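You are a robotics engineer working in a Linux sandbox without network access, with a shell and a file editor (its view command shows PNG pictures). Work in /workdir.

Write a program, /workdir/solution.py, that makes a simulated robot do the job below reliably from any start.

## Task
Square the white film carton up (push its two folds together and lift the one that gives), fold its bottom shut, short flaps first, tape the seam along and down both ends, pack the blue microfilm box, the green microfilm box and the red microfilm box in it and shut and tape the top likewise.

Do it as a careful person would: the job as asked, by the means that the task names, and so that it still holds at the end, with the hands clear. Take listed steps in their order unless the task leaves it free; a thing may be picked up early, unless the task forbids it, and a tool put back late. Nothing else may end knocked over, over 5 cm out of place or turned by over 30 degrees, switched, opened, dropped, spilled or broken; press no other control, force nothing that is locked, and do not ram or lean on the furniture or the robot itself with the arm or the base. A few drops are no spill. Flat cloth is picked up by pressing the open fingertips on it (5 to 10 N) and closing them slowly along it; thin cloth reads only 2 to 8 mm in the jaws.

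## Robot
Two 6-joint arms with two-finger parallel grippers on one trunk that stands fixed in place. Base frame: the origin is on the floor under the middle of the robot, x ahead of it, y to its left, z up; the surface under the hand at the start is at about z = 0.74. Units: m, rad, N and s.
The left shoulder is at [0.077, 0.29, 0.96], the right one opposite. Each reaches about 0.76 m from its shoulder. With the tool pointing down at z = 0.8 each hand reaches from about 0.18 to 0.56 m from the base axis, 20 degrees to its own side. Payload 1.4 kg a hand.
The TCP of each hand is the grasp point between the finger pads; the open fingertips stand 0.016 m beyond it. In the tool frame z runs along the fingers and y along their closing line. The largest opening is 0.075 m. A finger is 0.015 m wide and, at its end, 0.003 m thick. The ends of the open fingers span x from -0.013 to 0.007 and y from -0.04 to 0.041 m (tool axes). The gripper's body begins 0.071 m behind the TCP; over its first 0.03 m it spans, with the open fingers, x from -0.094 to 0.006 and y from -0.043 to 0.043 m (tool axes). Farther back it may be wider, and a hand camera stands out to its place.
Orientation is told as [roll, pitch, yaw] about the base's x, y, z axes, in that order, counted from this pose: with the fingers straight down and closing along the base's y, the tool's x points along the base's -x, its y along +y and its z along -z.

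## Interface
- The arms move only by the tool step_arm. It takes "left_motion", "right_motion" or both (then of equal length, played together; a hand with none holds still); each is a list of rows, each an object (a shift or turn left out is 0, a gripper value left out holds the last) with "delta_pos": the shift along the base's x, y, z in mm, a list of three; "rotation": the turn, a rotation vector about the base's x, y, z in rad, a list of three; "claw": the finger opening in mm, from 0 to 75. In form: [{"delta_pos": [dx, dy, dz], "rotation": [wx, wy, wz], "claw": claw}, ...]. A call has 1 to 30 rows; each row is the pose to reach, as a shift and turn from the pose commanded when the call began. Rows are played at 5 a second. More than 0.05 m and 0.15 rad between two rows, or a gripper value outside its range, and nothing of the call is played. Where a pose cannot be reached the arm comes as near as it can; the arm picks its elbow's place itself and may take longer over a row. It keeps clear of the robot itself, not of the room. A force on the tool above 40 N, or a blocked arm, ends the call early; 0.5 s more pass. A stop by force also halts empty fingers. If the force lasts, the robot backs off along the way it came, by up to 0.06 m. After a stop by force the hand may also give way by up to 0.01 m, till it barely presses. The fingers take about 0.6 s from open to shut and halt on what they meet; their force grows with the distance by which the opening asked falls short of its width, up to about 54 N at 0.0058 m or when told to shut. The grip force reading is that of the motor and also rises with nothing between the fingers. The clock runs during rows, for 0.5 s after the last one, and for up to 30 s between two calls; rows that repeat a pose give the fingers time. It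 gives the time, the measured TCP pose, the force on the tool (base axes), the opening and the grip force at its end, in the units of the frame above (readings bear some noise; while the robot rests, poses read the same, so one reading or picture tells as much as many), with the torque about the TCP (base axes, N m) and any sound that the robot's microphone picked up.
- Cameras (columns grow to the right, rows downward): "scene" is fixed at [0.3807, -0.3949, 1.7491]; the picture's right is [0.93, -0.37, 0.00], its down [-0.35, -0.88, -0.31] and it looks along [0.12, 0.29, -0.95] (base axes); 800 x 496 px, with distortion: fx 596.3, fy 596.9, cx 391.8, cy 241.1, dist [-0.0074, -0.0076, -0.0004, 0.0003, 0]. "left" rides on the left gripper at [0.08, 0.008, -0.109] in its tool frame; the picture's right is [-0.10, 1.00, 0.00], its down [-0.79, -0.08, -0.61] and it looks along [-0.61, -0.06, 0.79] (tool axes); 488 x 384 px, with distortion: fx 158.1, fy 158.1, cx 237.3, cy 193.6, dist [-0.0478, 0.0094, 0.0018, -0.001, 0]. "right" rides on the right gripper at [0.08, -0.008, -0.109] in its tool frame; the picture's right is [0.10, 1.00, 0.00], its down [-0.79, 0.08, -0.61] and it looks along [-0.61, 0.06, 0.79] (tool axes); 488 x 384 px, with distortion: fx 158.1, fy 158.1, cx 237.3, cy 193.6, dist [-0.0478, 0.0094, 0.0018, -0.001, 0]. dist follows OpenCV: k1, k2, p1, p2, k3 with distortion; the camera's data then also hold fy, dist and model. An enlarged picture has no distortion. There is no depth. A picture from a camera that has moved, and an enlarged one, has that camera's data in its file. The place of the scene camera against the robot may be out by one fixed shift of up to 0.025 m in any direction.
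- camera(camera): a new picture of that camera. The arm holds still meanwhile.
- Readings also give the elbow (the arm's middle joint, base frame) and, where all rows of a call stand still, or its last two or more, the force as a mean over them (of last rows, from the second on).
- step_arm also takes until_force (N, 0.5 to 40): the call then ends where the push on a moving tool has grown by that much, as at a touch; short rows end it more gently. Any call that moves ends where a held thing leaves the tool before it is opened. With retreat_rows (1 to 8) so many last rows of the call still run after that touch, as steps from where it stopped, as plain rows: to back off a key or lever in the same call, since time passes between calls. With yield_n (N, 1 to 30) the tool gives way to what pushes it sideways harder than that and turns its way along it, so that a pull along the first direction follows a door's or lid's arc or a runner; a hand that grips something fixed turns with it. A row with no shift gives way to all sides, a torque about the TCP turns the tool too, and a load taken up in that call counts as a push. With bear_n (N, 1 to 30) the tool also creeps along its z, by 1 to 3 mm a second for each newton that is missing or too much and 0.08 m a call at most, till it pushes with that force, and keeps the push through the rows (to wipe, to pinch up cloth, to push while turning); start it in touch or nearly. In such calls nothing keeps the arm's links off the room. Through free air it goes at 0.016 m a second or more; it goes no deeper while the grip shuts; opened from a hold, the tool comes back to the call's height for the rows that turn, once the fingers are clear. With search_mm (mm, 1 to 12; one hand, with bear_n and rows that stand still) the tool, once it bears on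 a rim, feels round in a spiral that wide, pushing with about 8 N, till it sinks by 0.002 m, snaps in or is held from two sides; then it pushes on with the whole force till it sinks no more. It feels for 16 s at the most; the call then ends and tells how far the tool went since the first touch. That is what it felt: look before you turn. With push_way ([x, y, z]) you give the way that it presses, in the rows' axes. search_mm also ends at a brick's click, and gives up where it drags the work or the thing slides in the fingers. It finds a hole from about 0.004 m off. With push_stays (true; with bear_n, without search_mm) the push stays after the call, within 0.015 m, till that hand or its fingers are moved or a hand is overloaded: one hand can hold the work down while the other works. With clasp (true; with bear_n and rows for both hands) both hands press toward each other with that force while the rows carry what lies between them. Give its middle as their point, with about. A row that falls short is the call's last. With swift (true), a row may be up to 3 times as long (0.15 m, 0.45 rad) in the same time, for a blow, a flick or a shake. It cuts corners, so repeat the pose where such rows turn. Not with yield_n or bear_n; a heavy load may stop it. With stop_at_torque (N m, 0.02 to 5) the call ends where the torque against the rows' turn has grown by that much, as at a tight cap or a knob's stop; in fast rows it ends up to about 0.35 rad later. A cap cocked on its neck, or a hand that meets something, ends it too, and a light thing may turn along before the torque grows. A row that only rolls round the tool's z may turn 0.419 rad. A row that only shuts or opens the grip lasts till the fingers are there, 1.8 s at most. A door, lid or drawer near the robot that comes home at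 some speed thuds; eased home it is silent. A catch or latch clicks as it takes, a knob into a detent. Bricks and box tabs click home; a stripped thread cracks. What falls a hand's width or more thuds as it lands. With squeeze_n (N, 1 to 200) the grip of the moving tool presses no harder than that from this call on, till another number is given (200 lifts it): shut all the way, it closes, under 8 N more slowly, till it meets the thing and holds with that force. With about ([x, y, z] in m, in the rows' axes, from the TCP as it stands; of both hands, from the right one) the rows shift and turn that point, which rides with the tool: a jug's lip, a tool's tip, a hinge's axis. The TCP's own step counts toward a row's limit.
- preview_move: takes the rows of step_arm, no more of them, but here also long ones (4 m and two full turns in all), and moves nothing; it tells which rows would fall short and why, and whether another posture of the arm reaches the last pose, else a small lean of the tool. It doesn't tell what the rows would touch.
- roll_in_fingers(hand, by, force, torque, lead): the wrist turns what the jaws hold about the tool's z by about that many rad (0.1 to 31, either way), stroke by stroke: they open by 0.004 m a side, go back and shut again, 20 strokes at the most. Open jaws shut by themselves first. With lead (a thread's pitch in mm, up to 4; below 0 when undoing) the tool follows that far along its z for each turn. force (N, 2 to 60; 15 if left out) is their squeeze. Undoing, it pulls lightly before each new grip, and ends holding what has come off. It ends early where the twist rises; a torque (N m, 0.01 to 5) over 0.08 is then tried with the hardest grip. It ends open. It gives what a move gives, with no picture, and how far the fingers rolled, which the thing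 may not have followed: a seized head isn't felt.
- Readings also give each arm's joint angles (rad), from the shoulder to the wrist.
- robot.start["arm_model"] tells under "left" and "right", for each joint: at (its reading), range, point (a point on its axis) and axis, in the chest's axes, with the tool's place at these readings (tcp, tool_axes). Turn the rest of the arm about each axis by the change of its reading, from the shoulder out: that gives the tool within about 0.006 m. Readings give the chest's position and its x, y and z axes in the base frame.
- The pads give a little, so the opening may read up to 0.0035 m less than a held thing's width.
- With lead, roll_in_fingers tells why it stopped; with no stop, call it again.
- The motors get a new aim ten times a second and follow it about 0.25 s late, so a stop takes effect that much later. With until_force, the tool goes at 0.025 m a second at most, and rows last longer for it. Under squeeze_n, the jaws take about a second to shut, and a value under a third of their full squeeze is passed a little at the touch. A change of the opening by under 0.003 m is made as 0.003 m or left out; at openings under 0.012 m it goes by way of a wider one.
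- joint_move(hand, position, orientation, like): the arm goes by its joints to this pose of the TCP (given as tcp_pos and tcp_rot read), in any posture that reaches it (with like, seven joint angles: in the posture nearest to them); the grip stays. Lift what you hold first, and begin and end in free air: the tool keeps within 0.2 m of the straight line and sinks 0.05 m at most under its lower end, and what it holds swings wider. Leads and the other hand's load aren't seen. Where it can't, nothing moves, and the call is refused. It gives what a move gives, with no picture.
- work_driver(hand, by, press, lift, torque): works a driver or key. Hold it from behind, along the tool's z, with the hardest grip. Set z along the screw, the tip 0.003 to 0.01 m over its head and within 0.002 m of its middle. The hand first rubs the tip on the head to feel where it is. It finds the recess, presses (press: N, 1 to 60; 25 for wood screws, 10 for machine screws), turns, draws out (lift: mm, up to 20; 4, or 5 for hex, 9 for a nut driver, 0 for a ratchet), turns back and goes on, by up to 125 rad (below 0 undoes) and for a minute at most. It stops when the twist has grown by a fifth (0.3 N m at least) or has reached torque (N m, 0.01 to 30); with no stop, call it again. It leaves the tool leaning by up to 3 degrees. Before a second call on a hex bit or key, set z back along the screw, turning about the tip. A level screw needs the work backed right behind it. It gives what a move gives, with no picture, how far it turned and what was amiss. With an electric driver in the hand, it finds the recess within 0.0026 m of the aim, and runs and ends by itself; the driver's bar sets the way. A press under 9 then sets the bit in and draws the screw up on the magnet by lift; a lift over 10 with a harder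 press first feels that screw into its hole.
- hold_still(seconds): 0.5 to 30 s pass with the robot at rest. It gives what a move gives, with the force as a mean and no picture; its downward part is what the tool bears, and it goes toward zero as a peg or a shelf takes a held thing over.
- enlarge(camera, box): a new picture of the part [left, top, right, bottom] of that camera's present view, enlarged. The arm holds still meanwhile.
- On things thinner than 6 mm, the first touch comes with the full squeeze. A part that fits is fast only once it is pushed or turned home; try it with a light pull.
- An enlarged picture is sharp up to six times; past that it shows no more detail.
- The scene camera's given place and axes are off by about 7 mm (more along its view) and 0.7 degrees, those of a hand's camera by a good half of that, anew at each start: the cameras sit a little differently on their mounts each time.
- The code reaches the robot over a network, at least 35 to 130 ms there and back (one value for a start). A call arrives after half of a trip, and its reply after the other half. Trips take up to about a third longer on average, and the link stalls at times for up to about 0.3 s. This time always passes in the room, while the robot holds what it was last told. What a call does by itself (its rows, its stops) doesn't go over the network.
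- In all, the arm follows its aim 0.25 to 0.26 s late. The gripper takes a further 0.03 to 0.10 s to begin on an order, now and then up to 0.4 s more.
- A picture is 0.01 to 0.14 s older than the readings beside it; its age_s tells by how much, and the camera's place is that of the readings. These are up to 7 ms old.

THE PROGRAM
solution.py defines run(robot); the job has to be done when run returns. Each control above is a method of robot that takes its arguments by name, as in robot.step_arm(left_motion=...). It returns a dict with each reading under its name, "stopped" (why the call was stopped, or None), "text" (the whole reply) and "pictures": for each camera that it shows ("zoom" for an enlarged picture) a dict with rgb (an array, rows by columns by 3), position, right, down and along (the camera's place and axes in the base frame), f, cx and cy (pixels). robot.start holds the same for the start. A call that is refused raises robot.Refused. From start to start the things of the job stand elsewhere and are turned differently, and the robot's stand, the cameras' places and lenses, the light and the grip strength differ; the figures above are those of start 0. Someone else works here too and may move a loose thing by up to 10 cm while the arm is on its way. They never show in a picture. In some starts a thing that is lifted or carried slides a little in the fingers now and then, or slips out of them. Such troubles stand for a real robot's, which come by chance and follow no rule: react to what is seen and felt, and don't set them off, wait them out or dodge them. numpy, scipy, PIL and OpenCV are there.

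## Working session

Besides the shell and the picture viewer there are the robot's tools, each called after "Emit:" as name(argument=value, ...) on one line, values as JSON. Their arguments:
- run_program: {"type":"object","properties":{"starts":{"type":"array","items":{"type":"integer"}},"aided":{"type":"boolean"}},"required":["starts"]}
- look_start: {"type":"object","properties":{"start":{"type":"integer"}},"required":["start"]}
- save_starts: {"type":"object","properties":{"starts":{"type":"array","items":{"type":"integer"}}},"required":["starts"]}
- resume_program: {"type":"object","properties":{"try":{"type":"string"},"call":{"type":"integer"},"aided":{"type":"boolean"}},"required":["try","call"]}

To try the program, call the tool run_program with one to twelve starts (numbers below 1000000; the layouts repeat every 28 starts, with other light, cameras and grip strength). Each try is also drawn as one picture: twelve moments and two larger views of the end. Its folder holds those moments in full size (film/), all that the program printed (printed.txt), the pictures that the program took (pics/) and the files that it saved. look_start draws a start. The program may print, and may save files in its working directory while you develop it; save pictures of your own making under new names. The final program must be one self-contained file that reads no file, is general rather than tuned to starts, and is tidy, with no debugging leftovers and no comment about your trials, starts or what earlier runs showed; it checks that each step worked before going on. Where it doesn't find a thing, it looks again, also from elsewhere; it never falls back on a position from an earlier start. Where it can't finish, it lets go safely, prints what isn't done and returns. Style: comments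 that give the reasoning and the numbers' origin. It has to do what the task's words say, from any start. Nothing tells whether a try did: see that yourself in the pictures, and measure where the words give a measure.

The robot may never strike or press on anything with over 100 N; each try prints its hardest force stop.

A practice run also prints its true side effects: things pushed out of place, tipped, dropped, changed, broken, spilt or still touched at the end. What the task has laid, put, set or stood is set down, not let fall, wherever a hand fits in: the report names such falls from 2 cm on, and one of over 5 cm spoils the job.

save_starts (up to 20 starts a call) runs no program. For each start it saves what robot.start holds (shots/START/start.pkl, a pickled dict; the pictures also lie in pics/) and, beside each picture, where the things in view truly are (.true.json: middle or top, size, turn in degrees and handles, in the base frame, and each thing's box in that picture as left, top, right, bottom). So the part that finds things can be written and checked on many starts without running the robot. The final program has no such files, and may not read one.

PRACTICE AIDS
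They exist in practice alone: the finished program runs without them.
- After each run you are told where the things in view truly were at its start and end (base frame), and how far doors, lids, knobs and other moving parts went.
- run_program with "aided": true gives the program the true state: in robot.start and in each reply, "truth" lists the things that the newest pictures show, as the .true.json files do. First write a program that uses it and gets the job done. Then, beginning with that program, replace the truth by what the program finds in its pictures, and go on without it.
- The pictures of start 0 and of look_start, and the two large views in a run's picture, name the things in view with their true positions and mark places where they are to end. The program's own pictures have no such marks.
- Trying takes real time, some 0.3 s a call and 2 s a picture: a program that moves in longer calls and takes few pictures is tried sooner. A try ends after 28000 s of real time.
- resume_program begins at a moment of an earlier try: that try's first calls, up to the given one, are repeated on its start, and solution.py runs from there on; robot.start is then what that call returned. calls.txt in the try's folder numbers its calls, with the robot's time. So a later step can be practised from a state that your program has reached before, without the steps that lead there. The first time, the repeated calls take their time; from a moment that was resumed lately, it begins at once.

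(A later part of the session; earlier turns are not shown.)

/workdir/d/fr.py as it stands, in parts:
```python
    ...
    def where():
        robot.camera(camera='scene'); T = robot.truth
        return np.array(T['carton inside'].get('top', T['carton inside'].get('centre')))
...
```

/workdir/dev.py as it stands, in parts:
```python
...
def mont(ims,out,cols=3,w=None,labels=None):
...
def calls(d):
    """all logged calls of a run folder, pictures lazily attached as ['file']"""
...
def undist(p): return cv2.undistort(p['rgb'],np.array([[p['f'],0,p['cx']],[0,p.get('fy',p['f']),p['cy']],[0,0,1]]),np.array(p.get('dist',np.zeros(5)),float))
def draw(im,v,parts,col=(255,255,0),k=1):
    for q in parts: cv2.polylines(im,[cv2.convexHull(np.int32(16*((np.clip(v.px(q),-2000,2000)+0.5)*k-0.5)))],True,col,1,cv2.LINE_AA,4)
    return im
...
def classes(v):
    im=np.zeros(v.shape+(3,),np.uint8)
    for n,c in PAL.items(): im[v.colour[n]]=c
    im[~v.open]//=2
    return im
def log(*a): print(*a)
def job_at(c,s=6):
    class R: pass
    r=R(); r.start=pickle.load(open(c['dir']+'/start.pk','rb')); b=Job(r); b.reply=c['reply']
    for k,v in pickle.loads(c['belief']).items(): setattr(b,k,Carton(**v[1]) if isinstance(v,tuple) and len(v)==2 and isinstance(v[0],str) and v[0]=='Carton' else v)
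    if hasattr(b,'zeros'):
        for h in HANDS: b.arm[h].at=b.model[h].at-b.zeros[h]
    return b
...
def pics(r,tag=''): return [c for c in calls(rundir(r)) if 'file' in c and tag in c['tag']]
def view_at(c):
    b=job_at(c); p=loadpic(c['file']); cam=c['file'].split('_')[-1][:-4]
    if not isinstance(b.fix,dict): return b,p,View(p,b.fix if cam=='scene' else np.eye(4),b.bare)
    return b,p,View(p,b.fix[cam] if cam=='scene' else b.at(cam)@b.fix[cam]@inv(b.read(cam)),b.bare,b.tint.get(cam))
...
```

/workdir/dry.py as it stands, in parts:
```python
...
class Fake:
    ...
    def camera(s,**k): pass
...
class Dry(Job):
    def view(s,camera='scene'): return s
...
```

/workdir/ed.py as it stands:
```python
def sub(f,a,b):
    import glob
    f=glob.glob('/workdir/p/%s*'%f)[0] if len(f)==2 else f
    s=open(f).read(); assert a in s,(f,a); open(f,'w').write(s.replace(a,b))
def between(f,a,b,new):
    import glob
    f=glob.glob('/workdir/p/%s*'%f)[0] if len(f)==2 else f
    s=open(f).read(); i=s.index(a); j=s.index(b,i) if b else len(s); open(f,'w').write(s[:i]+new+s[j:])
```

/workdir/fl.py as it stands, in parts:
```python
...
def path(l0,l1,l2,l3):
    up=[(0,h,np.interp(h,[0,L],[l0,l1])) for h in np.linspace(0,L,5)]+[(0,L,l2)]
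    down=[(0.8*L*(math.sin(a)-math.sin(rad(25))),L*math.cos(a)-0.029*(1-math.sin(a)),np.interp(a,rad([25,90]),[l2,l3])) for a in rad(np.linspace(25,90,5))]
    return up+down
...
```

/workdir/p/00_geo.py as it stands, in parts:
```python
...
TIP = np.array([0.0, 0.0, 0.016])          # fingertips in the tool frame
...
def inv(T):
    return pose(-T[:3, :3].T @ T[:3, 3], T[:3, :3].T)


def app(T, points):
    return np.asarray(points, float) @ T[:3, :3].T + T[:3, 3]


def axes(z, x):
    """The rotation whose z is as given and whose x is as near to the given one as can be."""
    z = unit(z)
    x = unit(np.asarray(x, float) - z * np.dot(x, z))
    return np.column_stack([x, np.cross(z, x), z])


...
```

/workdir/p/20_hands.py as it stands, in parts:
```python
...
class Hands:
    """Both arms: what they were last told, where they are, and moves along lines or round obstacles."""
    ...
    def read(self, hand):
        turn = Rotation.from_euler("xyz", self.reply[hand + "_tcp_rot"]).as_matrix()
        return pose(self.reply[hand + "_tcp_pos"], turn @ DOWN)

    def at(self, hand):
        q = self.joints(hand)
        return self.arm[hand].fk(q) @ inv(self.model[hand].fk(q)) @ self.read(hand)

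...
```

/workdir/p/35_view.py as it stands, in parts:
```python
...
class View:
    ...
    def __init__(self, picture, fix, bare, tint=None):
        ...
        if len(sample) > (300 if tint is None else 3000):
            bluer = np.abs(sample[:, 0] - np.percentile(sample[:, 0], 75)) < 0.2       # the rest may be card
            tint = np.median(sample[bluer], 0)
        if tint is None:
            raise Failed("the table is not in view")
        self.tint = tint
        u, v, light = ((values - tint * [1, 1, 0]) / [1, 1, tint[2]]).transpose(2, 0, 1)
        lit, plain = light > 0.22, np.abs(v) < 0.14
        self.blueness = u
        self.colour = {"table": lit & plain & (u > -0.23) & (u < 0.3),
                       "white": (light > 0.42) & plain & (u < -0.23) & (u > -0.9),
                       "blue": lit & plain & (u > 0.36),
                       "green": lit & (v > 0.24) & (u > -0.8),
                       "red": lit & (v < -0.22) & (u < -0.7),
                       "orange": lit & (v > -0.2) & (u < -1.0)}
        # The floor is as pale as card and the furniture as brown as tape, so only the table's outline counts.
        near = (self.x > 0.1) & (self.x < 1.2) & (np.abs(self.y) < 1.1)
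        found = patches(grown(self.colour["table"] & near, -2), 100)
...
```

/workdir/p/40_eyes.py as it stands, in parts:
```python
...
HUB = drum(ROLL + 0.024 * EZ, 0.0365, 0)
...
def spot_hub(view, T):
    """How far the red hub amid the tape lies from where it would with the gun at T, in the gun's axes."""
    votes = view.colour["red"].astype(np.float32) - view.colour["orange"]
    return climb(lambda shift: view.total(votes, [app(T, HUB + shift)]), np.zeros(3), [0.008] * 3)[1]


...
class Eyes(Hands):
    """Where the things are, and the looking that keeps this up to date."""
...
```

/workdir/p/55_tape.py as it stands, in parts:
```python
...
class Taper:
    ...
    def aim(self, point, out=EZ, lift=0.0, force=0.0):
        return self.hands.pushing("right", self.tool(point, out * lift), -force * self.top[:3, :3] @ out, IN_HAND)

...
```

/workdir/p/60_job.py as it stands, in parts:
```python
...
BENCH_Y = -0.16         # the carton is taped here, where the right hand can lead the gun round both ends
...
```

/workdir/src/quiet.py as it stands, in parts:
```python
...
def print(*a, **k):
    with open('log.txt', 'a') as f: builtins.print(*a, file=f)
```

Emit:
run_program(starts=[153,158,160,162], aided=true)

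```text
start 153: the program ran to its end; ended at 1176 s after 579 calls; force stops 0; side effects: none; picture: runs/105_start153/film.png
truly, at the start (base frame, m): blue microfilm box middle [0.422, 0.045, 0.789], turned -108.0 degrees; white film carton inside top [0.423, -0.189, 0.828], turned -75.0 degrees; green microfilm box middle [0.566, 0.087, 0.789], turned -91.0 degrees; red microfilm box middle [0.665, 0.041, 0.789], turned -72.0 degrees; white film carton left bottom flap middle [0.37, -0.167, 0.749], turned to 0.0 degrees (shut 90.0, open 0.0); white film carton front bottom flap middle [0.375, -0.202, 0.742], turned to 0.0 degrees (shut 90.0, open 0.0); white film carton left wall middle [0.464, -0.142, 0.749], turned to 2.0 degrees (shut 90.0, open 0.0); white film carton back bottom flap middle [0.419, -0.366, 0.752], turned to 0.0 degrees (shut 90.0, open 0.0); white film carton left top flap middle [0.559, -0.117, 0.749], turned to 0.0 degrees (shut 90.0, open 0.0); white film carton right bottom flap middle [0.432, -0.399, 0.745], turned to -0.0 degrees (shut 90.0, open 0.0); white film carton back wall middle [0.517, -0.34, 0.752], turned to 178.0 degrees (shut 90.0, open 0.0); white film carton front top flap middle [0.571, -0.15, 0.742], turned to 0.0 degrees (shut 90.0, open 0.0); white film carton right wall middle [0.526, -0.374, 0.745], turned to 2.0 degrees (shut 90.0, open 0.0); white film carton back top flap middle [0.615, -0.314, 0.752], turned to 0.0 degrees (shut 90.0, open 0.0)
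truly, at the end (base frame, m): white film carton middle [0.531, -0.178, 0.8], turned -88.0 degrees; red microfilm box middle [0.429, -0.115, 0.796], turned 0.0 degrees; white film carton right top flap middle [0.447, -0.256, 0.854], turned to 90.0 degrees (shut 90.0, open 0.0); white film carton right wall middle [0.447, -0.3, 0.8], turned to 91.4 degrees (shut 90.0, open 0.0); white film carton back top flap middle [0.401, -0.177, 0.858], turned to 90.3 degrees (shut 90.0, open 0.0); white film carton back wall middle [0.357, -0.178, 0.8], turned to 88.6 degrees (shut 90.0, open 0.0); white film carton front top flap middle [0.488, -0.179, 0.858], turned to 90.2 degrees (shut 90.0, open 0.0); white film carton left wall middle [0.441, -0.056, 0.8], turned to 91.4 degrees (shut 90.0, open 0.0)
truly, parts that move: white film carton left bottom flap turns from 90 (shut) to 0 (open) degrees: 0 at the start, 0 to 100.4 on the way, 89.7 at the end; white film carton front bottom flap turns from 90 (shut) to 0 (open) degrees: 0 at the start, -1.6 to 90.3 on the way, 90 at the end; white film carton left wall turns from 90 (shut) to 0 (open) degrees: 2 at the start, 2 to 133.9 on the way, 91.4 at the end; white film carton back bottom flap turns from 90 (shut) to 0 (open) degrees: 0 at the start, -14.2 to 90.3 on the way, 90 at the end; white film carton left top flap turns from 90 (shut) to 0 (open) degrees: 0 at the start, -0.1 to 95.3 on the way, 90 at the end; white film carton right bottom flap turns from 90 (shut) to 0 (open) degrees: -0 at the start, -0 to 100.6 on the way, 89.9 at the end; white film carton back wall turns from 90 (shut) to 0 (open) degrees: 178 at the start, 46.1 to 178 on the way, 88.6 at the end; white film carton front top flap turns from 90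 (shut) to 0 (open) degrees: 0 at the start, -14.8 to 90.3 on the way, 90.2 at the end
ok t=1176

start 158: the program ran to its end; ended at 1244 s after 585 calls; force stops 0; side effects: none; picture: runs/105_start158/film.png
truly, at the start (base frame, m): white film carton middle [0.49, -0.165, 0.742], turned -90.0 degrees; blue microfilm box middle [0.598, 0.175, 0.789], turned 159.0 degrees; white film carton inside top [0.438, -0.165, 0.828], turned -90.0 degrees; green microfilm box middle [0.369, 0.087, 0.789], turned 62.0 degrees; red microfilm box middle [0.611, 0.024, 0.789], turned 95.0 degrees; white film carton left bottom flap middle [0.393, -0.13, 0.749], turned to 0.0 degrees (shut 90.0, open 0.0); white film carton front bottom flap middle [0.389, -0.165, 0.742], turned to 0.0 degrees (shut 90.0, open 0.0); white film carton left wall middle [0.49, -0.13, 0.749], turned to 2.0 degrees (shut 90.0, open 0.0); white film carton back bottom flap middle [0.389, -0.335, 0.752], turned to 0.0 degrees (shut 90.0, open 0.0); white film carton back wall middle [0.49, -0.335, 0.752], turned to 178.0 degrees (shut 90.0, open 0.0); white film carton left top flap middle [0.587, -0.13, 0.749], turned to 0.0 degrees (shut 90.0, open 0.0); white film carton front top flap middle [0.591, -0.165, 0.742], turned to 0.0 degrees (shut 90.0, open 0.0); white film carton back top flap middle [0.591, -0.335, 0.752], turned to 0.0 degrees (shut 90.0, open 0.0)
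truly, at the end (base frame, m): white film carton middle [0.532, -0.152, 0.8], turned -85.0 degrees; red microfilm box middle [0.427, -0.103, 0.796], turned 5.0 degrees; white film carton right top flap middle [0.453, -0.238, 0.854], turned to 90.0 degrees (shut 90.0, open 0.0); white film carton right wall middle [0.456, -0.281, 0.8], turned to 90.0 degrees (shut 90.0, open 0.0); white film carton back top flap middle [0.402, -0.163, 0.858], turned to 90.3 degrees (shut 90.0, open 0.0); white film carton back wall middle [0.359, -0.167, 0.8], turned to 90.0 degrees (shut 90.0, open 0.0); white film carton right bottom flap middle [0.453, -0.238, 0.745], turned to 89.7 degrees (shut 90.0, open 0.0); white film carton front top flap middle [0.489, -0.156, 0.858], turned to 90.1 degrees (shut 90.0, open 0.0); red tape gun middle [0.471, -0.599, 0.769], turned 11.0 degrees; white film carton left top flap middle [0.439, -0.081, 0.854], turned to 90.0 degrees (shut 90.0, open 0.0); white film carton left wall middle [0.435, -0.038, 0.8], turned to 90.0 degrees (shut 90.0, open 0.0)
truly, parts that move: white film carton left bottom flap turns from 90 (shut) to 0 (open) degrees: 0 at the start, 0 to 102.5 on the way, 89.7 at the end; white film carton front bottom flap turns from 90 (shut) to 0 (open) degrees: 0 at the start, -0.8 to 90.3 on the way, 90 at the end; white film carton left wall turns from 90 (shut) to 0 (open) degrees: 2 at the start, 2 to 134.2 on the way, 90 at the end; white film carton back bottom flap turns from 90 (shut) to 0 (open) degrees: 0 at the start, -12.2 to 90.3 on the way, 90 at the end; white film carton back wall turns from 90 (shut) to 0 (open) degrees: 178 at the start, 45.8 to 178 on the way, 90 at the end; white film carton left top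 flap turns from 90 (shut) to 0 (open) degrees: 0 at the start, 0 to 95.3 on the way, 90 at the end; white film carton front top flap turns from 90 (shut) to 0 (open) degrees: 0 at the start, -13.8 to 90.3 on the way, 90.1 at the end; white film carton back top flap turns from 90 (shut) to 0 (open) degrees: 0 at the start, 0 to 90.3 on the way, 90.3 at the end
ok t=1243

start 160: the program ran to its end; ended at 1380 s after 648 calls; force stops 0; side effects: none; picture: runs/105_start160/film.png
truly, at the start (base frame, m): blue microfilm box middle [0.407, 0.16, 0.789], turned 9.0 degrees; white film carton inside top [0.386, -0.02, 0.828], turned -100.0 degrees; green microfilm box middle [0.347, 0.227, 0.789], turned 5.0 degrees; red microfilm box middle [0.556, 0.254, 0.789], turned 4.0 degrees; white film carton back bottom flap middle [0.306, -0.178, 0.752], turned to 0.0 degrees (shut 90.0, open 0.0); white film carton front bottom flap middle [0.337, -0.011, 0.742], turned to 0.0 degrees (shut 90.0, open 0.0); white film carton left bottom flap middle [0.348, 0.023, 0.749], turned to 0.0 degrees (shut 90.0, open 0.0); white film carton back wall middle [0.406, -0.196, 0.752], turned to 178.0 degrees (shut 90.0, open 0.0); white film carton left wall middle [0.443, 0.005, 0.749], turned to 2.0 degrees (shut 90.0, open 0.0); white film carton back top flap middle [0.506, -0.215, 0.752], turned to 0.0 degrees (shut 90.0, open 0.0); white film carton front top flap middle [0.537, -0.048, 0.742], turned to 0.0 degrees (shut 90.0, open 0.0); white film carton left top flap middle [0.539, -0.013, 0.749], turned to 0.0 degrees (shut 90.0, open 0.0)
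truly, at the end (base frame, m): white film carton middle [0.532, -0.188, 0.8], turned -90.0 degrees; red microfilm box middle [0.439, -0.128, 0.796], turned 0.0 degrees; white film carton right top flap middle [0.446, -0.268, 0.854], turned to 90.0 degrees (shut 90.0, open 0.0); white film carton right wall middle [0.446, -0.311, 0.8], turned to 89.9 degrees (shut 90.0, open 0.0); white film carton back top flap middle [0.402, -0.189, 0.858], turned to 90.3 degrees (shut 90.0, open 0.0); white film carton back wall middle [0.359, -0.189, 0.8], turned to 90.1 degrees (shut 90.0, open 0.0); red tape gun middle [0.466, -0.513, 0.769], turned 15.0 degrees; white film carton front top flap middle [0.489, -0.189, 0.858], turned to 90.2 degrees (shut 90.0, open 0.0); white film carton left top flap middle [0.445, -0.11, 0.854], turned to 90.0 degrees (shut 90.0, open 0.0); white film carton left wall middle [0.445, -0.067, 0.8], turned to 89.9 degrees (shut 90.0, open 0.0)
truly, parts that move: white film carton back bottom flap turns from 90 (shut) to 0 (open) degrees: 0 at the start, -12.9 to 90.3 on the way, 90 at the end; white film carton front bottom flap turns from 90 (shut) to 0 (open) degrees: 0 at the start, -0.4 to 90.3 on the way, 90 at the end; white film carton left bottom flap turns from 90 (shut) to 0 (open) degrees: 0 at the start, 0 to 102.6 on the way, 89.7 at the end; white film carton back wall turns from 90 (shut) to 0 (open) degrees: 178 at the start, 46 to 178 on the way, 90.1 at the end; white film carton left wall turns from 90 (shut) to 0 (open) degrees: 2 at the start, 2 to 134 on the way, 89.9 at the end; white film carton back top flap turns from 90 (shut) to 0 (open) degrees: 0 at the start, 0 to 90.3 on the way, 90.3 at the end; white film carton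 front top flap turns from 90 (shut) to 0 (open) degrees: 0 at the start, -14.3 to 90.3 on the way, 90.2 at the end; white film carton left top flap turns from 90 (shut) to 0 (open) degrees: 0 at the start, -0.7 to 95.3 on the way, 90 at the end
Trouble with squaring the carton: the carton has not stayed square.
Trouble with squaring the carton: the carton has not stayed square.
ok t=1380

start 162: the program ran to its end; ended at 1232 s after 594 calls; force stops 0; side effects: none; picture: runs/105_start162/film.png
truly, at the start (base frame, m): blue microfilm box middle [0.553, 0.131, 0.789], turned -164.0 degrees; white film carton inside top [0.427, -0.093, 0.828], turned -93.0 degrees; green microfilm box middle [0.406, 0.156, 0.789], turned 96.0 degrees; red microfilm box middle [0.549, 0.267, 0.789], turned -142.0 degrees; white film carton left bottom flap middle [0.384, -0.055, 0.749], turned to 0.0 degrees (shut 90.0, open 0.0); white film carton front bottom flap middle [0.378, -0.09, 0.742], turned to 0.0 degrees (shut 90.0, open 0.0); white film carton back bottom flap middle [0.368, -0.259, 0.752], turned to 0.0 degrees (shut 90.0, open 0.0); white film carton left wall middle [0.481, -0.061, 0.749], turned to 2.0 degrees (shut 90.0, open 0.0); white film carton back wall middle [0.469, -0.265, 0.752], turned to 178.0 degrees (shut 90.0, open 0.0); white film carton left top flap middle [0.578, -0.066, 0.749], turned to 0.0 degrees (shut 90.0, open 0.0); white film carton front top flap middle [0.58, -0.101, 0.742], turned to 0.0 degrees (shut 90.0, open 0.0); white film carton back top flap middle [0.57, -0.271, 0.752], turned to 0.0 degrees (shut 90.0, open 0.0)
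truly, at the end (base frame, m): white film carton middle [0.526, -0.17, 0.8], turned -88.0 degrees; red microfilm box middle [0.423, -0.111, 0.796], turned 2.0 degrees; white film carton right top flap middle [0.443, -0.251, 0.854], turned to 90.0 degrees (shut 90.0, open 0.0); white film carton right wall middle [0.444, -0.294, 0.8], turned to 90.7 degrees (shut 90.0, open 0.0); white film carton back top flap middle [0.396, -0.173, 0.858], turned to 90.3 degrees (shut 90.0, open 0.0); white film carton back wall middle [0.353, -0.175, 0.8], turned to 89.3 degrees (shut 90.0, open 0.0); white film carton front top flap middle [0.483, -0.171, 0.858], turned to 90.1 degrees (shut 90.0, open 0.0); red tape gun middle [0.525, -0.534, 0.769], turned 33.0 degrees; white film carton left top flap middle [0.435, -0.094, 0.854], turned to 90.0 degrees (shut 90.0, open 0.0); white film carton left wall middle [0.434, -0.051, 0.8], turned to 90.7 degrees (shut 90.0, open 0.0)
truly, parts that move: white film carton left bottom flap turns from 90 (shut) to 0 (open) degrees: 0 at the start, 0 to 101.3 on the way, 89.7 at the end; white film carton front bottom flap turns from 90 (shut) to 0 (open) degrees: 0 at the start, -0.8 to 90.3 on the way, 90 at the end; white film carton back bottom flap turns from 90 (shut) to 0 (open) degrees: 0 at the start, -11.2 to 90.3 on the way, 90 at the end; white film carton left wall turns from 90 (shut) to 0 (open) degrees: 2 at the start, 2 to 134.8 on the way, 90.7 at the end; white film carton back wall turns from 90 (shut) to 0 (open) degrees: 178 at the start, 45.2 to 178 on the way, 89.3 at the end; white film carton left top flap turns from 90 (shut) to 0 (open) degrees: 0 at the start, 0 to 95.2 on the way, 90 at the end; white film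 carton front top flap turns from 90 (shut) to 0 (open) degrees: 0 at the start, -14.2 to 90.3 on the way, 90.1 at the end; white film carton back top flap turns from 90 (shut) to 0 (open) degrees: 0 at the start, 0 to 90.3 on the way, 90.3 at the end
ok t=1232
```

```bash
cd /workdir; grep -h "HUB\|thud" runs/105_start*/log.txt | cut -c1-150; sed -n '/== 3/,/== 4/p' runs/105_start160/log.txt | cut -c1-220
```

```text
    HUB lifted [2.5 3.5 2.5] true centre, handle [-22.   4.  -2.] [-116.  -10.   -2.]
    HUB start [ 6.   6.5 16.5] true centre, handle [-4. 10. 19.] [-97.  -6.  21.]
    HUB lid [2.  4.5 1.5] true centre, handle [ 1. 11. 14.] [-93.  -7.  15.]
    HUB end [1.5 3.5 2. ] true centre, handle [ 9. -6.  3.] [-84. -24.   2.]
    HUB lifted [0.5 4.  2. ] true centre, handle [-21.   5.  -2.] [-115.   -9.   -2.]
    HUB start [ 4.   7.5 21.5] true centre, handle [-5.  7. 20.] [-99.  -8.  22.]
    HUB lid [2.  4.5 5. ] true centre, handle [-1. 10. 16.] [-95.  -8.  16.]
    HUB end [0.  4.  2.5] true centre, handle [ 9. -5.  4.] [-85. -25.   3.]
    HUB lifted [2.5 0.  6. ] true centre, handle [20.  0. -3.] [-73. -19.  -3.]
    HUB start [2.5 0.  5. ] true centre, handle [  6. -12.  -2.] [-87. -29.   0.]
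    HUB lid [2. 1. 5.] true centre, handle [ -3. -10.   2.] [-96. -29.   6.]
    HUB end [2.5 0.5 6. ] true centre, handle [-9. -8. 11.] [-102.  -27.   16.]
    HUB lifted [ 3.  -0.5  5.5] true centre, handle [19.  0. -4.] [-74. -19.  -2.]
    HUB start [5.5 1.  1.5] true centre, handle [  8. -11.  -4.] [-86. -28.   3.]
    HUB lid [5.5 1.5 2. ] true centre, handle [ 0. -9.  0.] [-93. -27.   9.]
    HUB end [-1.5 -0.5 11. ] true centre, handle [-10.  -9.  14.] [-102.  -27.   14.]
    HUB lifted [ 0.5 -0.5 -2. ] true centre, handle [-25.  -0.  -4.] [-120.  -12.   -3.]
    HUB start [ 1. -1. -1.] true centre, handle [-8. 13. 14.] [-102.   -2.   17.]
    HUB lid [ 0.  -0.5 -1.5] true centre, handle [ 1. 17. 10.] [-93.   1.  11.]
    HUB end [-1.  -1.  -1.5] true centre, handle [17. -4. -9.] [-76. -22. -12.]
    HUB lifted [ 1.5 -0.5  0. ] true centre, handle [-25.   1.  -2.] [-119.  -12.   -2.]
    HUB start [ 1.5 -1.  -1. ] true centre, handle [-8. 11. 16.] [-102.   -4.   18.]
    HUB lid [ 0.5 -0.5 -1.5] true centre, handle [ 1. 17. 10.] [-92.   0.  11.]
    HUB end [ 0.5 -1.  -1. ] true centre, handle [20. -5. -8.] [-74. -23. -12.]
    HUB lifted [3.5 1.  8. ] true centre, handle [-13.  11.  -4.] [-107.   -5.   -4.]
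    HUB start [4.  0.5 7.5] true centre, handle [ 1.  3. 21.] [-92. -13.  24.]
    HUB lid [3.  1.5 6.5] true centre, handle [ 0.  5. 18.] [-93. -13.  20.]
    HUB end [2. 2. 6.] true centre, handle [ 5. -3.  8.] [-89. -21.   9.]
    HUB lifted [4.  1.5 7. ] true centre, handle [-11.  11.  -4.] [-105.   -5.   -2.]
    HUB start [5.5 1.  0.5] true centre, handle [ 3.  1. 16.] [-91. -15.  27.]
    HUB lid [5.  2.  0.5] true centre, handle [ 2.  5. 14.] [-91. -13.  23.]
    HUB end [5.  1.5 1.5] true centre, handle [ 8. -3.  4.] [-85. -22.  10.]
== 3 squaring the carton t=228 cpu=23
    carton [ 0.434 -0.013 -0.14 ] 2.0 False 0.88 0.0
    check 0.002 0.01 70
    carton [ 0.461 -0.162 -0.02 ] 2.0 False 0.99 0.0
    check 0.003 0.0 43
    levels 0.01597567659476229 -0.0012144801832312258
    carton [ 0.473 -0.146 -0.08 ] 2.0 False 0.97 0.0
    TROUBLE squaring the carton the carton has not stayed square
    carton [ 0.473 -0.146 -0.08 ] 2.0 False 0.99 0.0
    carton [ 0.473 -0.146 -0.08 ] 2.0 False 0.99 0.0
    check 0.001 0.0 5
    levels 0.015249522391581727 -0.0016078749866109687
    carton [ 0.491 -0.142 -0.12 ] 2.0 False 0.95 0.0
    TROUBLE squaring the carton the carton has not stayed square
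    carton [ 0.491 -0.142 -0.12 ] 2.0 False 0.99 0.0
    carton [ 0.491 -0.142 -0.12 ] 2.0 False 0.99 0.0
    check 0.002 0.015 73
    carton [ 0.457 -0.156  0.03 ] 2.0 False 0.99 0.0
    check 0.001 0.0 21
    levels 0.01607286315144596 -0.0015203863949797558
    carton [ 0.472 -0.151  0.03 ] 90.0 False 0.89 0.0
    C [0.47, -0.173, 0.742] yaw -91.0 tilt 0 lew=91 | b [0.472, 0.331, 0.789] 87 | g [0.389, 0.33, 0.789] 87 | r [0.304, 0.323, 0.789] -92 | G [0.337, -0.684, 0.769] 26
== 4 standing it bottom up t=506 cpu=30
```

```bash
cd /workdir && cat > t1.py <<'EOF'
exec(open('dev.py').read())
ims=[]
for r in ('105_start153','105_start162'):
    k=0
    for c in pics(r,'taping'):
        if c['file'].endswith('right.png'):
            b=job_at(c)
            if 'right' in b.held:
                k+=1
                if k in ((2,6) if '153' in r else (2,6)):
                    b,p,v=view_at(c); G=b.at('right')@inv(b.held['right'][1]); s=spot_hub(v,G)
                    print(c['file'],c['tag'],s*1e3,v.tint)
                    ims+=[draw(draw(undist(p),v,[app(G,HUB)],(0,255,0)),v,[app(G,HUB+s)])[:250],classes(v)[:250]]
mont(ims,'a.jpg',cols=2)
EOF
python3 t1.py; ls runs/105_start160/film
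```

```text
/workdir/runs/105_start153/pics/269_right.png taping the bottom [ 6.   6.5 16.5] [  0.254   0.037 166.181]
/workdir/runs/105_start153/pics/512_right.png taping the top [ 4.   7.5 21.5] [  0.25    0.037 188.304]
/workdir/runs/105_start162/pics/277_right.png taping the bottom [4.  0.5 7.5] [  0.36    0.053 156.83 ]
/workdir/runs/105_start162/pics/523_right.png taping the top [5.5 1.  0.5] [  0.342   0.052 153.019]
00_0s.png
01_116s.png
02_336s.png
03_550s.png
04_695s.png
05_851s.png
06_935s.png
07_1056s.png
08_1099s.png
09_1196s.png
10_1248s.png
11_1380s.png
```

View /workdir/v/a.jpg

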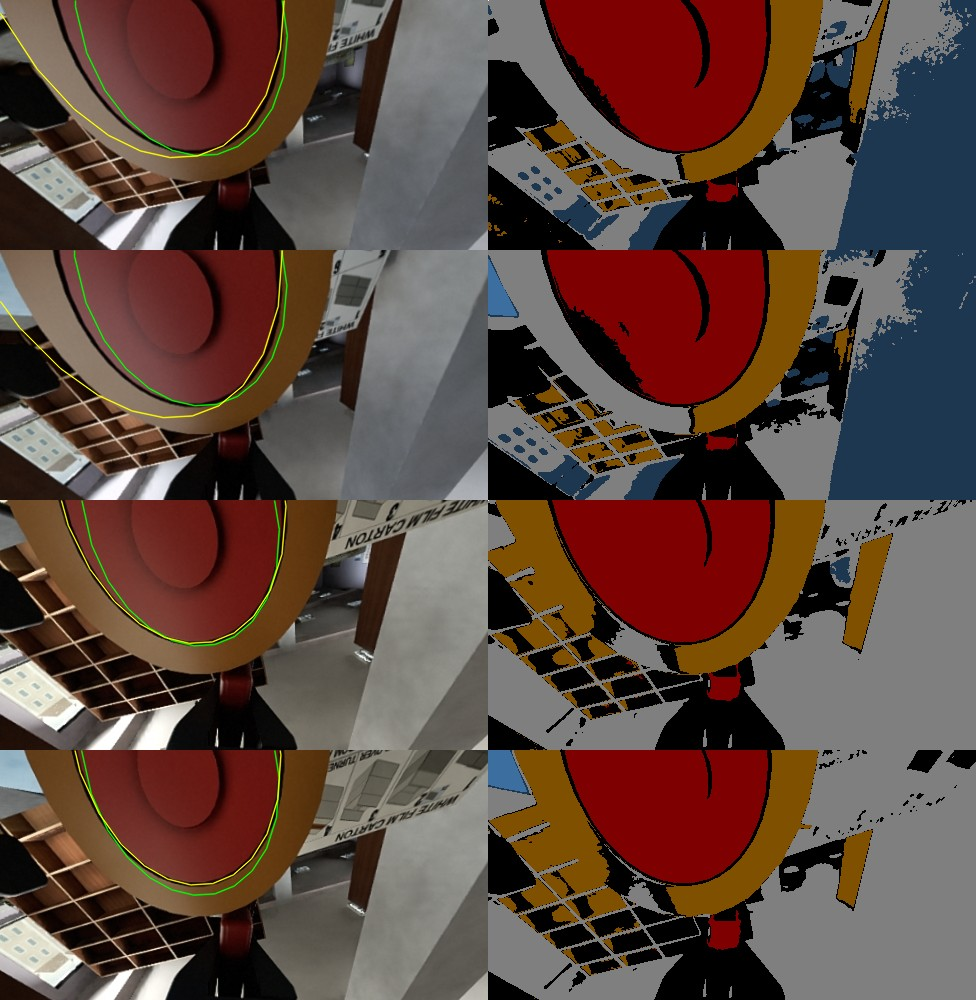

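```bash
cd /workdir && cat > e1.py <<'EOF'
from ed import *
sub('35','self.blueness = u\n','self.blueness, self.greenness = u, v\n')
sub('40','''    """How far the red hub amid the tape lies from where it would with the gun at T, in the gun's axes."""
    votes = view.colour["red"].astype(np.float32) - view.colour["orange"]
''','''    """How far the red hub amid the tape lies from where it would with the gun at T, in the gun's axes.
    Glare pales both, but leaves the hub less green than the table, and the tape more."""
    votes = np.where(view.greenness < -0.08, 1, -1).astype(np.float32)
''')
sub('40','np.zeros(3), [0.008] * 3)[1]','np.zeros(3), [0.008] * 3, 6)[1]')
EOF
python3 e1.py; cat > t1.py <<'EOF'
exec(open('dev.py').read())
ims=[]
for r in ('105_start153','105_start158','105_start160','105_start162'):
    o=[]
    for c in pics(r,'taping'):
        if c['file'].endswith('right.png'):
            b=job_at(c)
            if 'right' in b.held:
                b,p,v=view_at(c); G=b.at('right')@inv(b.held['right'][1]); s=spot_hub(v,G)
                o.append(str((s*1e3).round(1)))
    print(r,*o[:4]); print(r,*o[4:])
EOF
python3 t1.py
cat > d/sq.py <<'EOF'
_go = Hands.go
def go2(self, *a, **k):
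    _go(self, *a, **k)
    if getattr(self, '_on', 0):
        self.robot.camera(camera='left'); self.robot.camera(camera='scene'); t = self.robot.truth
        P = self.carton.place
        log('   tip', (1e3 * app(inv(P) @ self.at('left'), TIP)).round(1), 'aim', (1e3 * app(inv(P) @ self.aim['left'], TIP)).round(1), self.reply['left_ft_force'], 'R', (1e3 * app(inv(P) @ self.at('right'), TIP)).round(1), t['carton left bottom flap']['centre'], t['carton left wall']['now'])
Hands.go = go2
_cc = Eyes.check_carton
def cc(self):
    _cc(self)
    if abs(self.carton.place[1, 3] - BENCH_Y) < 0.025: self._on = 1
Eyes.check_carton = cc
EOF
OPT="{'until':3}" RES="105_start160 3" python3 mk.py d/sq.py d/run.py
```

```text
105_start153 [2.8 3.  3.5] [2.5 3.3 3. ] [2.3 4.  3.3] [1.8 3.5 4. ]
105_start153 [1.2 3.3 3.5] [1.  3.3 3.3] [0.8 3.8 3.5] [0.  3.5 4. ]
105_start158 [ 3.  -0.5  7.5] [ 2.5 -0.8  6.5] [2.5 0.8 6.8] [2.5 0.  7.5]
105_start158 [ 3.  -0.8  6.8] [5.5 0.5 3.5] [5.8 1.2 3.5] [-1.  -1.  12.8]
105_start160 [ 0.8 -0.8 -0.8] [ 0.8 -1.5  0. ] [-0.2 -1.  -0.2] [-1.  -1.5 -0.2]
105_start160 [ 1.2 -0.5  0.2] [ 1.5 -1.8  0.2] [ 0.5 -1.2  0. ] [ 0.2 -1.5  0.2]
105_start162 [3.3 1.  8. ] [3.8 0.2 8.2] [3. 1. 8.] [2.3 1.2 8.8]
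105_start162 [4.5 1.5 8. ] [5.5 0.8 2. ] [5.  1.5 2. ] [4.8 1.2 2.5]
resume 105_start160 call 138 squaring the carton 228.3 228.3
```

Emit:
resume_program(try="105_start160", call=138, aided=true)

```text
start 160: the program ran to its end; ended at 333 s after 53 calls; force stops 0; side effects: none; picture: runs/106_start160/film.png
truly, at the start (base frame, m): blue microfilm box middle [0.407, 0.16, 0.789], turned 9.0 degrees; white film carton inside top [0.386, -0.02, 0.828], turned -100.0 degrees; green microfilm box middle [0.347, 0.227, 0.789], turned 5.0 degrees; red microfilm box middle [0.556, 0.254, 0.789], turned 4.0 degrees; white film carton back bottom flap middle [0.306, -0.178, 0.752], turned to 0.0 degrees (shut 90.0, open 0.0); white film carton front bottom flap middle [0.337, -0.011, 0.742], turned to 0.0 degrees (shut 90.0, open 0.0); white film carton left bottom flap middle [0.348, 0.023, 0.749], turned to 0.0 degrees (shut 90.0, open 0.0); white film carton back wall middle [0.406, -0.196, 0.752], turned to 178.0 degrees (shut 90.0, open 0.0); white film carton left wall middle [0.443, 0.005, 0.749], turned to 2.0 degrees (shut 90.0, open 0.0); white film carton back top flap middle [0.506, -0.215, 0.752], turned to 0.0 degrees (shut 90.0, open 0.0); white film carton front top flap middle [0.537, -0.048, 0.742], turned to 0.0 degrees (shut 90.0, open 0.0); white film carton left top flap middle [0.539, -0.013, 0.749], turned to 0.0 degrees (shut 90.0, open 0.0)
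truly, at the end (base frame, m): white film carton middle [0.469, -0.164, 0.742], turned -97.0 degrees; blue microfilm box middle [0.472, 0.331, 0.789], turned 87.0 degrees; white film carton inside top [0.417, -0.158, 0.829], turned -97.0 degrees; green microfilm box middle [0.389, 0.33, 0.789], turned 87.0 degrees; red microfilm box middle [0.304, 0.323, 0.789], turned -92.0 degrees; white film carton back wall middle [0.45, -0.333, 0.752], turned to 178.0 degrees (shut 90.0, open 0.0); white film carton back bottom flap middle [0.349, -0.321, 0.752], turned to 0.0 degrees (shut 90.0, open 0.0); white film carton back top flap middle [0.55, -0.345, 0.752], turned to 0.0 degrees (shut 90.0, open 0.0); white film carton front bottom flap middle [0.368, -0.153, 0.742], turned to -0.0 degrees (shut 90.0, open 0.0); white film carton front top flap middle [0.57, -0.176, 0.742], turned to 0.0 degrees (shut 90.0, open 0.0); white film carton left wall middle [0.473, -0.129, 0.749], turned to 2.0 degrees (shut 90.0, open 0.0); red tape gun middle [0.337, -0.684, 0.769], turned 26.0 degrees; white film carton left bottom flap middle [0.376, -0.118, 0.748], turned to 0.3 degrees (shut 90.0, open 0.0); white film carton left top flap middle [0.57, -0.141, 0.749], turned to 0.0 degrees (shut 90.0, open 0.0); leaflet middle [0.803, -0.169, 0.873], turned -99.0 degrees
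truly, parts that move: white film carton back bottom flap turns from 90 (shut) to 0 (open) degrees: 0 at the start, 0 to 0 on the way, 0 at the end; white film carton front bottom flap turns from 90 (shut) to 0 (open) degrees: 0 at the start, 0 to 0.2 on the way, -0 at the end; white film carton left bottom flap turns from 90 (shut) to 0 (open) degrees: 0 at the start, 0 to 0.4 on the way, 0.3 at the end; white film carton back wall turns from 90 (shut) to 0 (open) degrees: 178 at the start, 178 to 178 on the way, 178 at the end; white film carton left wall turns from 90 (shut) to 0 (open) degrees: 2 at the start, 2 to 2 on the way, 2 at the end; white film carton back top flap turns from 90 (shut) to 0 (open) degrees: 0 at the start, 0 to 0 on the way, 0 at the end; white film carton front top flap turns from 90 (shut) to 0 (open) degrees: 0 at the start, 0 to 0 on the way, 0 at the end; white film carton left top flap turns from 90 (shut) to 0 (open) degrees: 0 at the start, 0 to 0 on the way, 0 at the end
FAIL 3 squaring the carton <run_path>.Failed: the carton has not stayed square
```

```bash
cd /workdir && cat runs/106*/log.txt | cut -c1-200; ls runs/106*/pics | grep left.png
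```

```text
== 3 squaring the carton t=228 cpu=1
    carton [ 0.434 -0.013 -0.14 ] 2.0 False 0.88 0.0
    check 0.002 0.01 74
    carton [ 0.461 -0.162 -0.02 ] 2.0 False 0.99 0.0
    check 0.002 0.0 37
   tip [-109.8    0.    22.5] aim [-110.   -0.   22.] [-1.1, 2.1, 2.2] R [  -0.5 -312.1   13.5] [0.362, -0.138, 0.749] 2.0
   tip [-101.1   -2.4   16.2] aim [-110.   -0.   -0.] [-3.1, 2.1, 13.9] R [  -0.6 -311.2   -2.1] [0.373, -0.142, 0.748] 2.0
    levels 0.01616665880359458 -0.0013980155234426528
   tip [-108.6    0.1   26. ] aim [-110.    -0.    26.2] [1.5, -5.1, -0.9] R [  -0.7 -311.    -2. ] [0.373, -0.142, 0.748] 2.0
   tip [-164.9   -0.7   12.6] aim [-165.    -0.    12.2] [0.2, 0.3, 2.1] R [  -0.7 -311.1   -2. ] [0.373, -0.142, 0.748] 2.0
   tip [-133.8    0.2   13.6] aim [-134.    -0.    12.2] [-1.9, 5.3, 1.7] R [  -0.7 -311.1   -2. ] [0.373, -0.142, 0.748] 2.0
   tip [-133.5    2.     6.6] aim [-132.    -0.    -3.8] [-8.0, 7.5, 16.6] R [   0.3 -310.3   -0.4] [0.373, -0.142, 0.748] 2.0
   tip [-133.4    2.     6.7] aim [-132.    -0.    -3.8] [-7.5, 4.9, 15.0] R [ -0.2 -16.8 114.8] [0.376, -0.118, 0.748] 2.0
   tip [-133.4    2.     6.7] aim [-132.    -0.    -3.8] [-6.9, 3.6, 15.6] R [  -0.8 -211.   180.5] [0.376, -0.118, 0.748] 2.0
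   tip [-189.9   -0.7   74.6] aim [-190.    -0.    76.2] [1.2, -5.8, -0.2] R [  -0.3 -211.4  180.8] [0.376, -0.118, 0.748] 2.0
   tip [-168.2  559.3  243.8] aim [-167.4  559.   244.6] [1.5, 0.2, 1.6] R [  -0.2 -211.5  180.8] [0.376, -0.118, 0.748] 2.0
    carton [ 0.472 -0.147 -0.08 ] 2.0 False 0.97 0.0
Traceback (most recent call last):
  File "solution.py", line 2317, in run
    ok = job.attempt(name, step) if OPT.get('retry') else (step(), True)[1]
                                                           ~~~~^^
  File "solution.py", line 1777, in square
    raise Failed("the carton has not stayed square")
<run_path>.Failed: the carton has not stayed square

    C [0.469, -0.164, 0.742] yaw -97.0 tilt 0 | b [0.472, 0.331, 0.789] 87 | g [0.389, 0.33, 0.789] 87 | r [0.304, 0.323, 0.789] -92 | G [0.337, -0.684, 0.769] 26
187_left.png
190_left.png
193_left.png
196_left.png
199_left.png
202_left.png
206_left.png
211_left.png
214_left.png
217_left.png
221_left.png
```

```bash
cd /workdir && cat > t1.py <<'EOF'
exec(open('dev.py').read())
for d in sorted(glob.glob('runs/*')):
    if int(os.path.basename(d).split('_')[0])<78 or not os.path.exists(d+'/calls.pkl'): continue
    C=calls(d)
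    for i,c in enumerate(C):
        if c['name']=='hold_still' and c['kw'].get('seconds')==25:
            j=max(k for k in range(i) if C[k]['belief']) 
            try: b=job_at(C[j])
            except Exception: continue
            P=b.carton.place; o=[]
            for k in range(j+1,j+8):
                b.reply=C[k]['reply']; o.append(app(inv(P)@b.at('left'),TIP)*1e3)
            nx=[x for x in C[i:] if x['belief']][0]; t=nx['truth']
            print(os.path.basename(d),'x=%.3f'%P[0,3],'feel',o[1].round(1),'in',o[4].round(1),'ledge',o[5].round(1),'drop %.1f'%(o[1][2]-o[5][2]), t.get('carton left wall',{}).get('now'))
EOF
python3 t1.py
```

```text
085_start1 x=0.513 feel [-110.8    4.1   12. ] in [-167.     6.5  -14.3] ledge [-167.2    6.4  -15.6] drop 27.6 2.0
085_start1 x=0.511 feel [-103.8    1.3   13.3] in [-130.2    3.1    5.9] ledge [-126.1   10.2    5.8] drop 7.5 88.5
085_start2 x=0.447 feel [-103.7   -1.2   21.6] in [-130.4   -0.2   16. ] ledge [-127.3    0.5   16.4] drop 5.2 90.4
085_start5 x=0.452 feel [-105.3   -1.    19.7] in [-131.7    1.3   13.3] ledge [-127.3    2.7   13.6] drop 6.0 91.5
085_start6 x=0.461 feel [-103.8   -2.1   16. ] in [-130.3   -0.8    9. ] ledge [-126.7    0.1    9.1] drop 6.9 91.4
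087_start2 x=0.448 feel [-107.3   -0.9   11.1] in [-129.5   -0.2    3.7] ledge [-126.     0.9    3.8] drop 7.4 90.0
087_start6 x=0.449 feel [-104.7   -1.4   12.8] in [-129.3   -0.6    5.5] ledge [-125.9    0.8    5.5] drop 7.3 90.5
088_start101 x=0.447 feel [-102.6   -1.6   12.8] in [-128.3   -0.6    4.7] ledge [-124.6    1.8    5.2] drop 7.6 91.5
088_start102 x=0.433 feel [-102.1   -0.8   16.1] in [-126.9   -0.7    9. ] ledge [-123.1    2.3    9.2] drop 6.8 92.9
088_start103 x=0.440 feel [-104.1   -1.1   11.8] in [-128.3    0.1    4.1] ledge [-124.3    2.1    4.1] drop 7.7 92.1
088_start104 x=0.448 feel [-107.9   -1.4   10.6] in [-129.7   -1.6    2.7] ledge [-126.1    2.1    3.1] drop 7.5 91.3
088_start105 x=0.447 feel [-101.6   -2.9   13. ] in [-128.4   -1.     4.7] ledge [-124.7    2.5    5.1] drop 7.8 93.1
088_start106 x=0.441 feel [-102.4   -1.7   13.1] in [-129.3   -0.5    4.8] ledge [-125.3    2.     4.9] drop 8.3 91.4
088_start113 x=0.505 feel [-107.1   -0.4   11.3] in [-129.9   -1.9    3.2] ledge [-125.4   -0.2    2.8] drop 8.5 82.7
088_start114 x=0.450 feel [-102.7   -1.7   12.2] in [-128.5   -0.8    4.4] ledge [-124.8    1.6    5. ] drop 7.3 91.7
092_start107 x=0.458 feel [-101.9   -2.8   14.6] in [-129.3   -0.6    6.6] ledge [-125.6    1.7    6.7] drop 7.9 90.7
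092_start109 x=0.446 feel [-101.4   -0.9   15.9] in [-129.3    0.2    8.7] ledge [-125.2    2.7    8.4] drop 7.5 90.8
092_start110 x=0.444 feel [-105.2    0.4   13.1] in [-127.5   -0.8    5.3] ledge [-123.9    1.3    5.5] drop 7.6 91.3
092_start111 x=0.445 feel [-105.6   -0.7   13.1] in [-128.2   -1.4    6. ] ledge [-124.6    0.8    6. ] drop 7.1 91.7
092_start112 x=0.440 feel [-105.6   -1.4   10.6] in [-127.9   -1.3    2.9] ledge [-124.1    1.     3. ] drop 7.6 89.9
092_start115 x=0.450 feel [-104.5   -0.6   12.2] in [-127.8    0.1    3.6] ledge [-124.5    1.1    3.7] drop 8.4 89.9
092_start116 x=0.444 feel [-106.9    0.5   13.2] in [-129.4   -1.1    5.8] ledge [-125.7    0.2    6. ] drop 7.2 90.6Traceback (most recent call last):
  File "/workdir/t1.py", line 13, in <module>
    nx=[x for x in C[i:] if x['belief']][0]; t=nx['truth']
       ~~~~~~~~~~~~~~~~~~~~~~~~~~~~~~~~~^^^
IndexError: list index out of range
```

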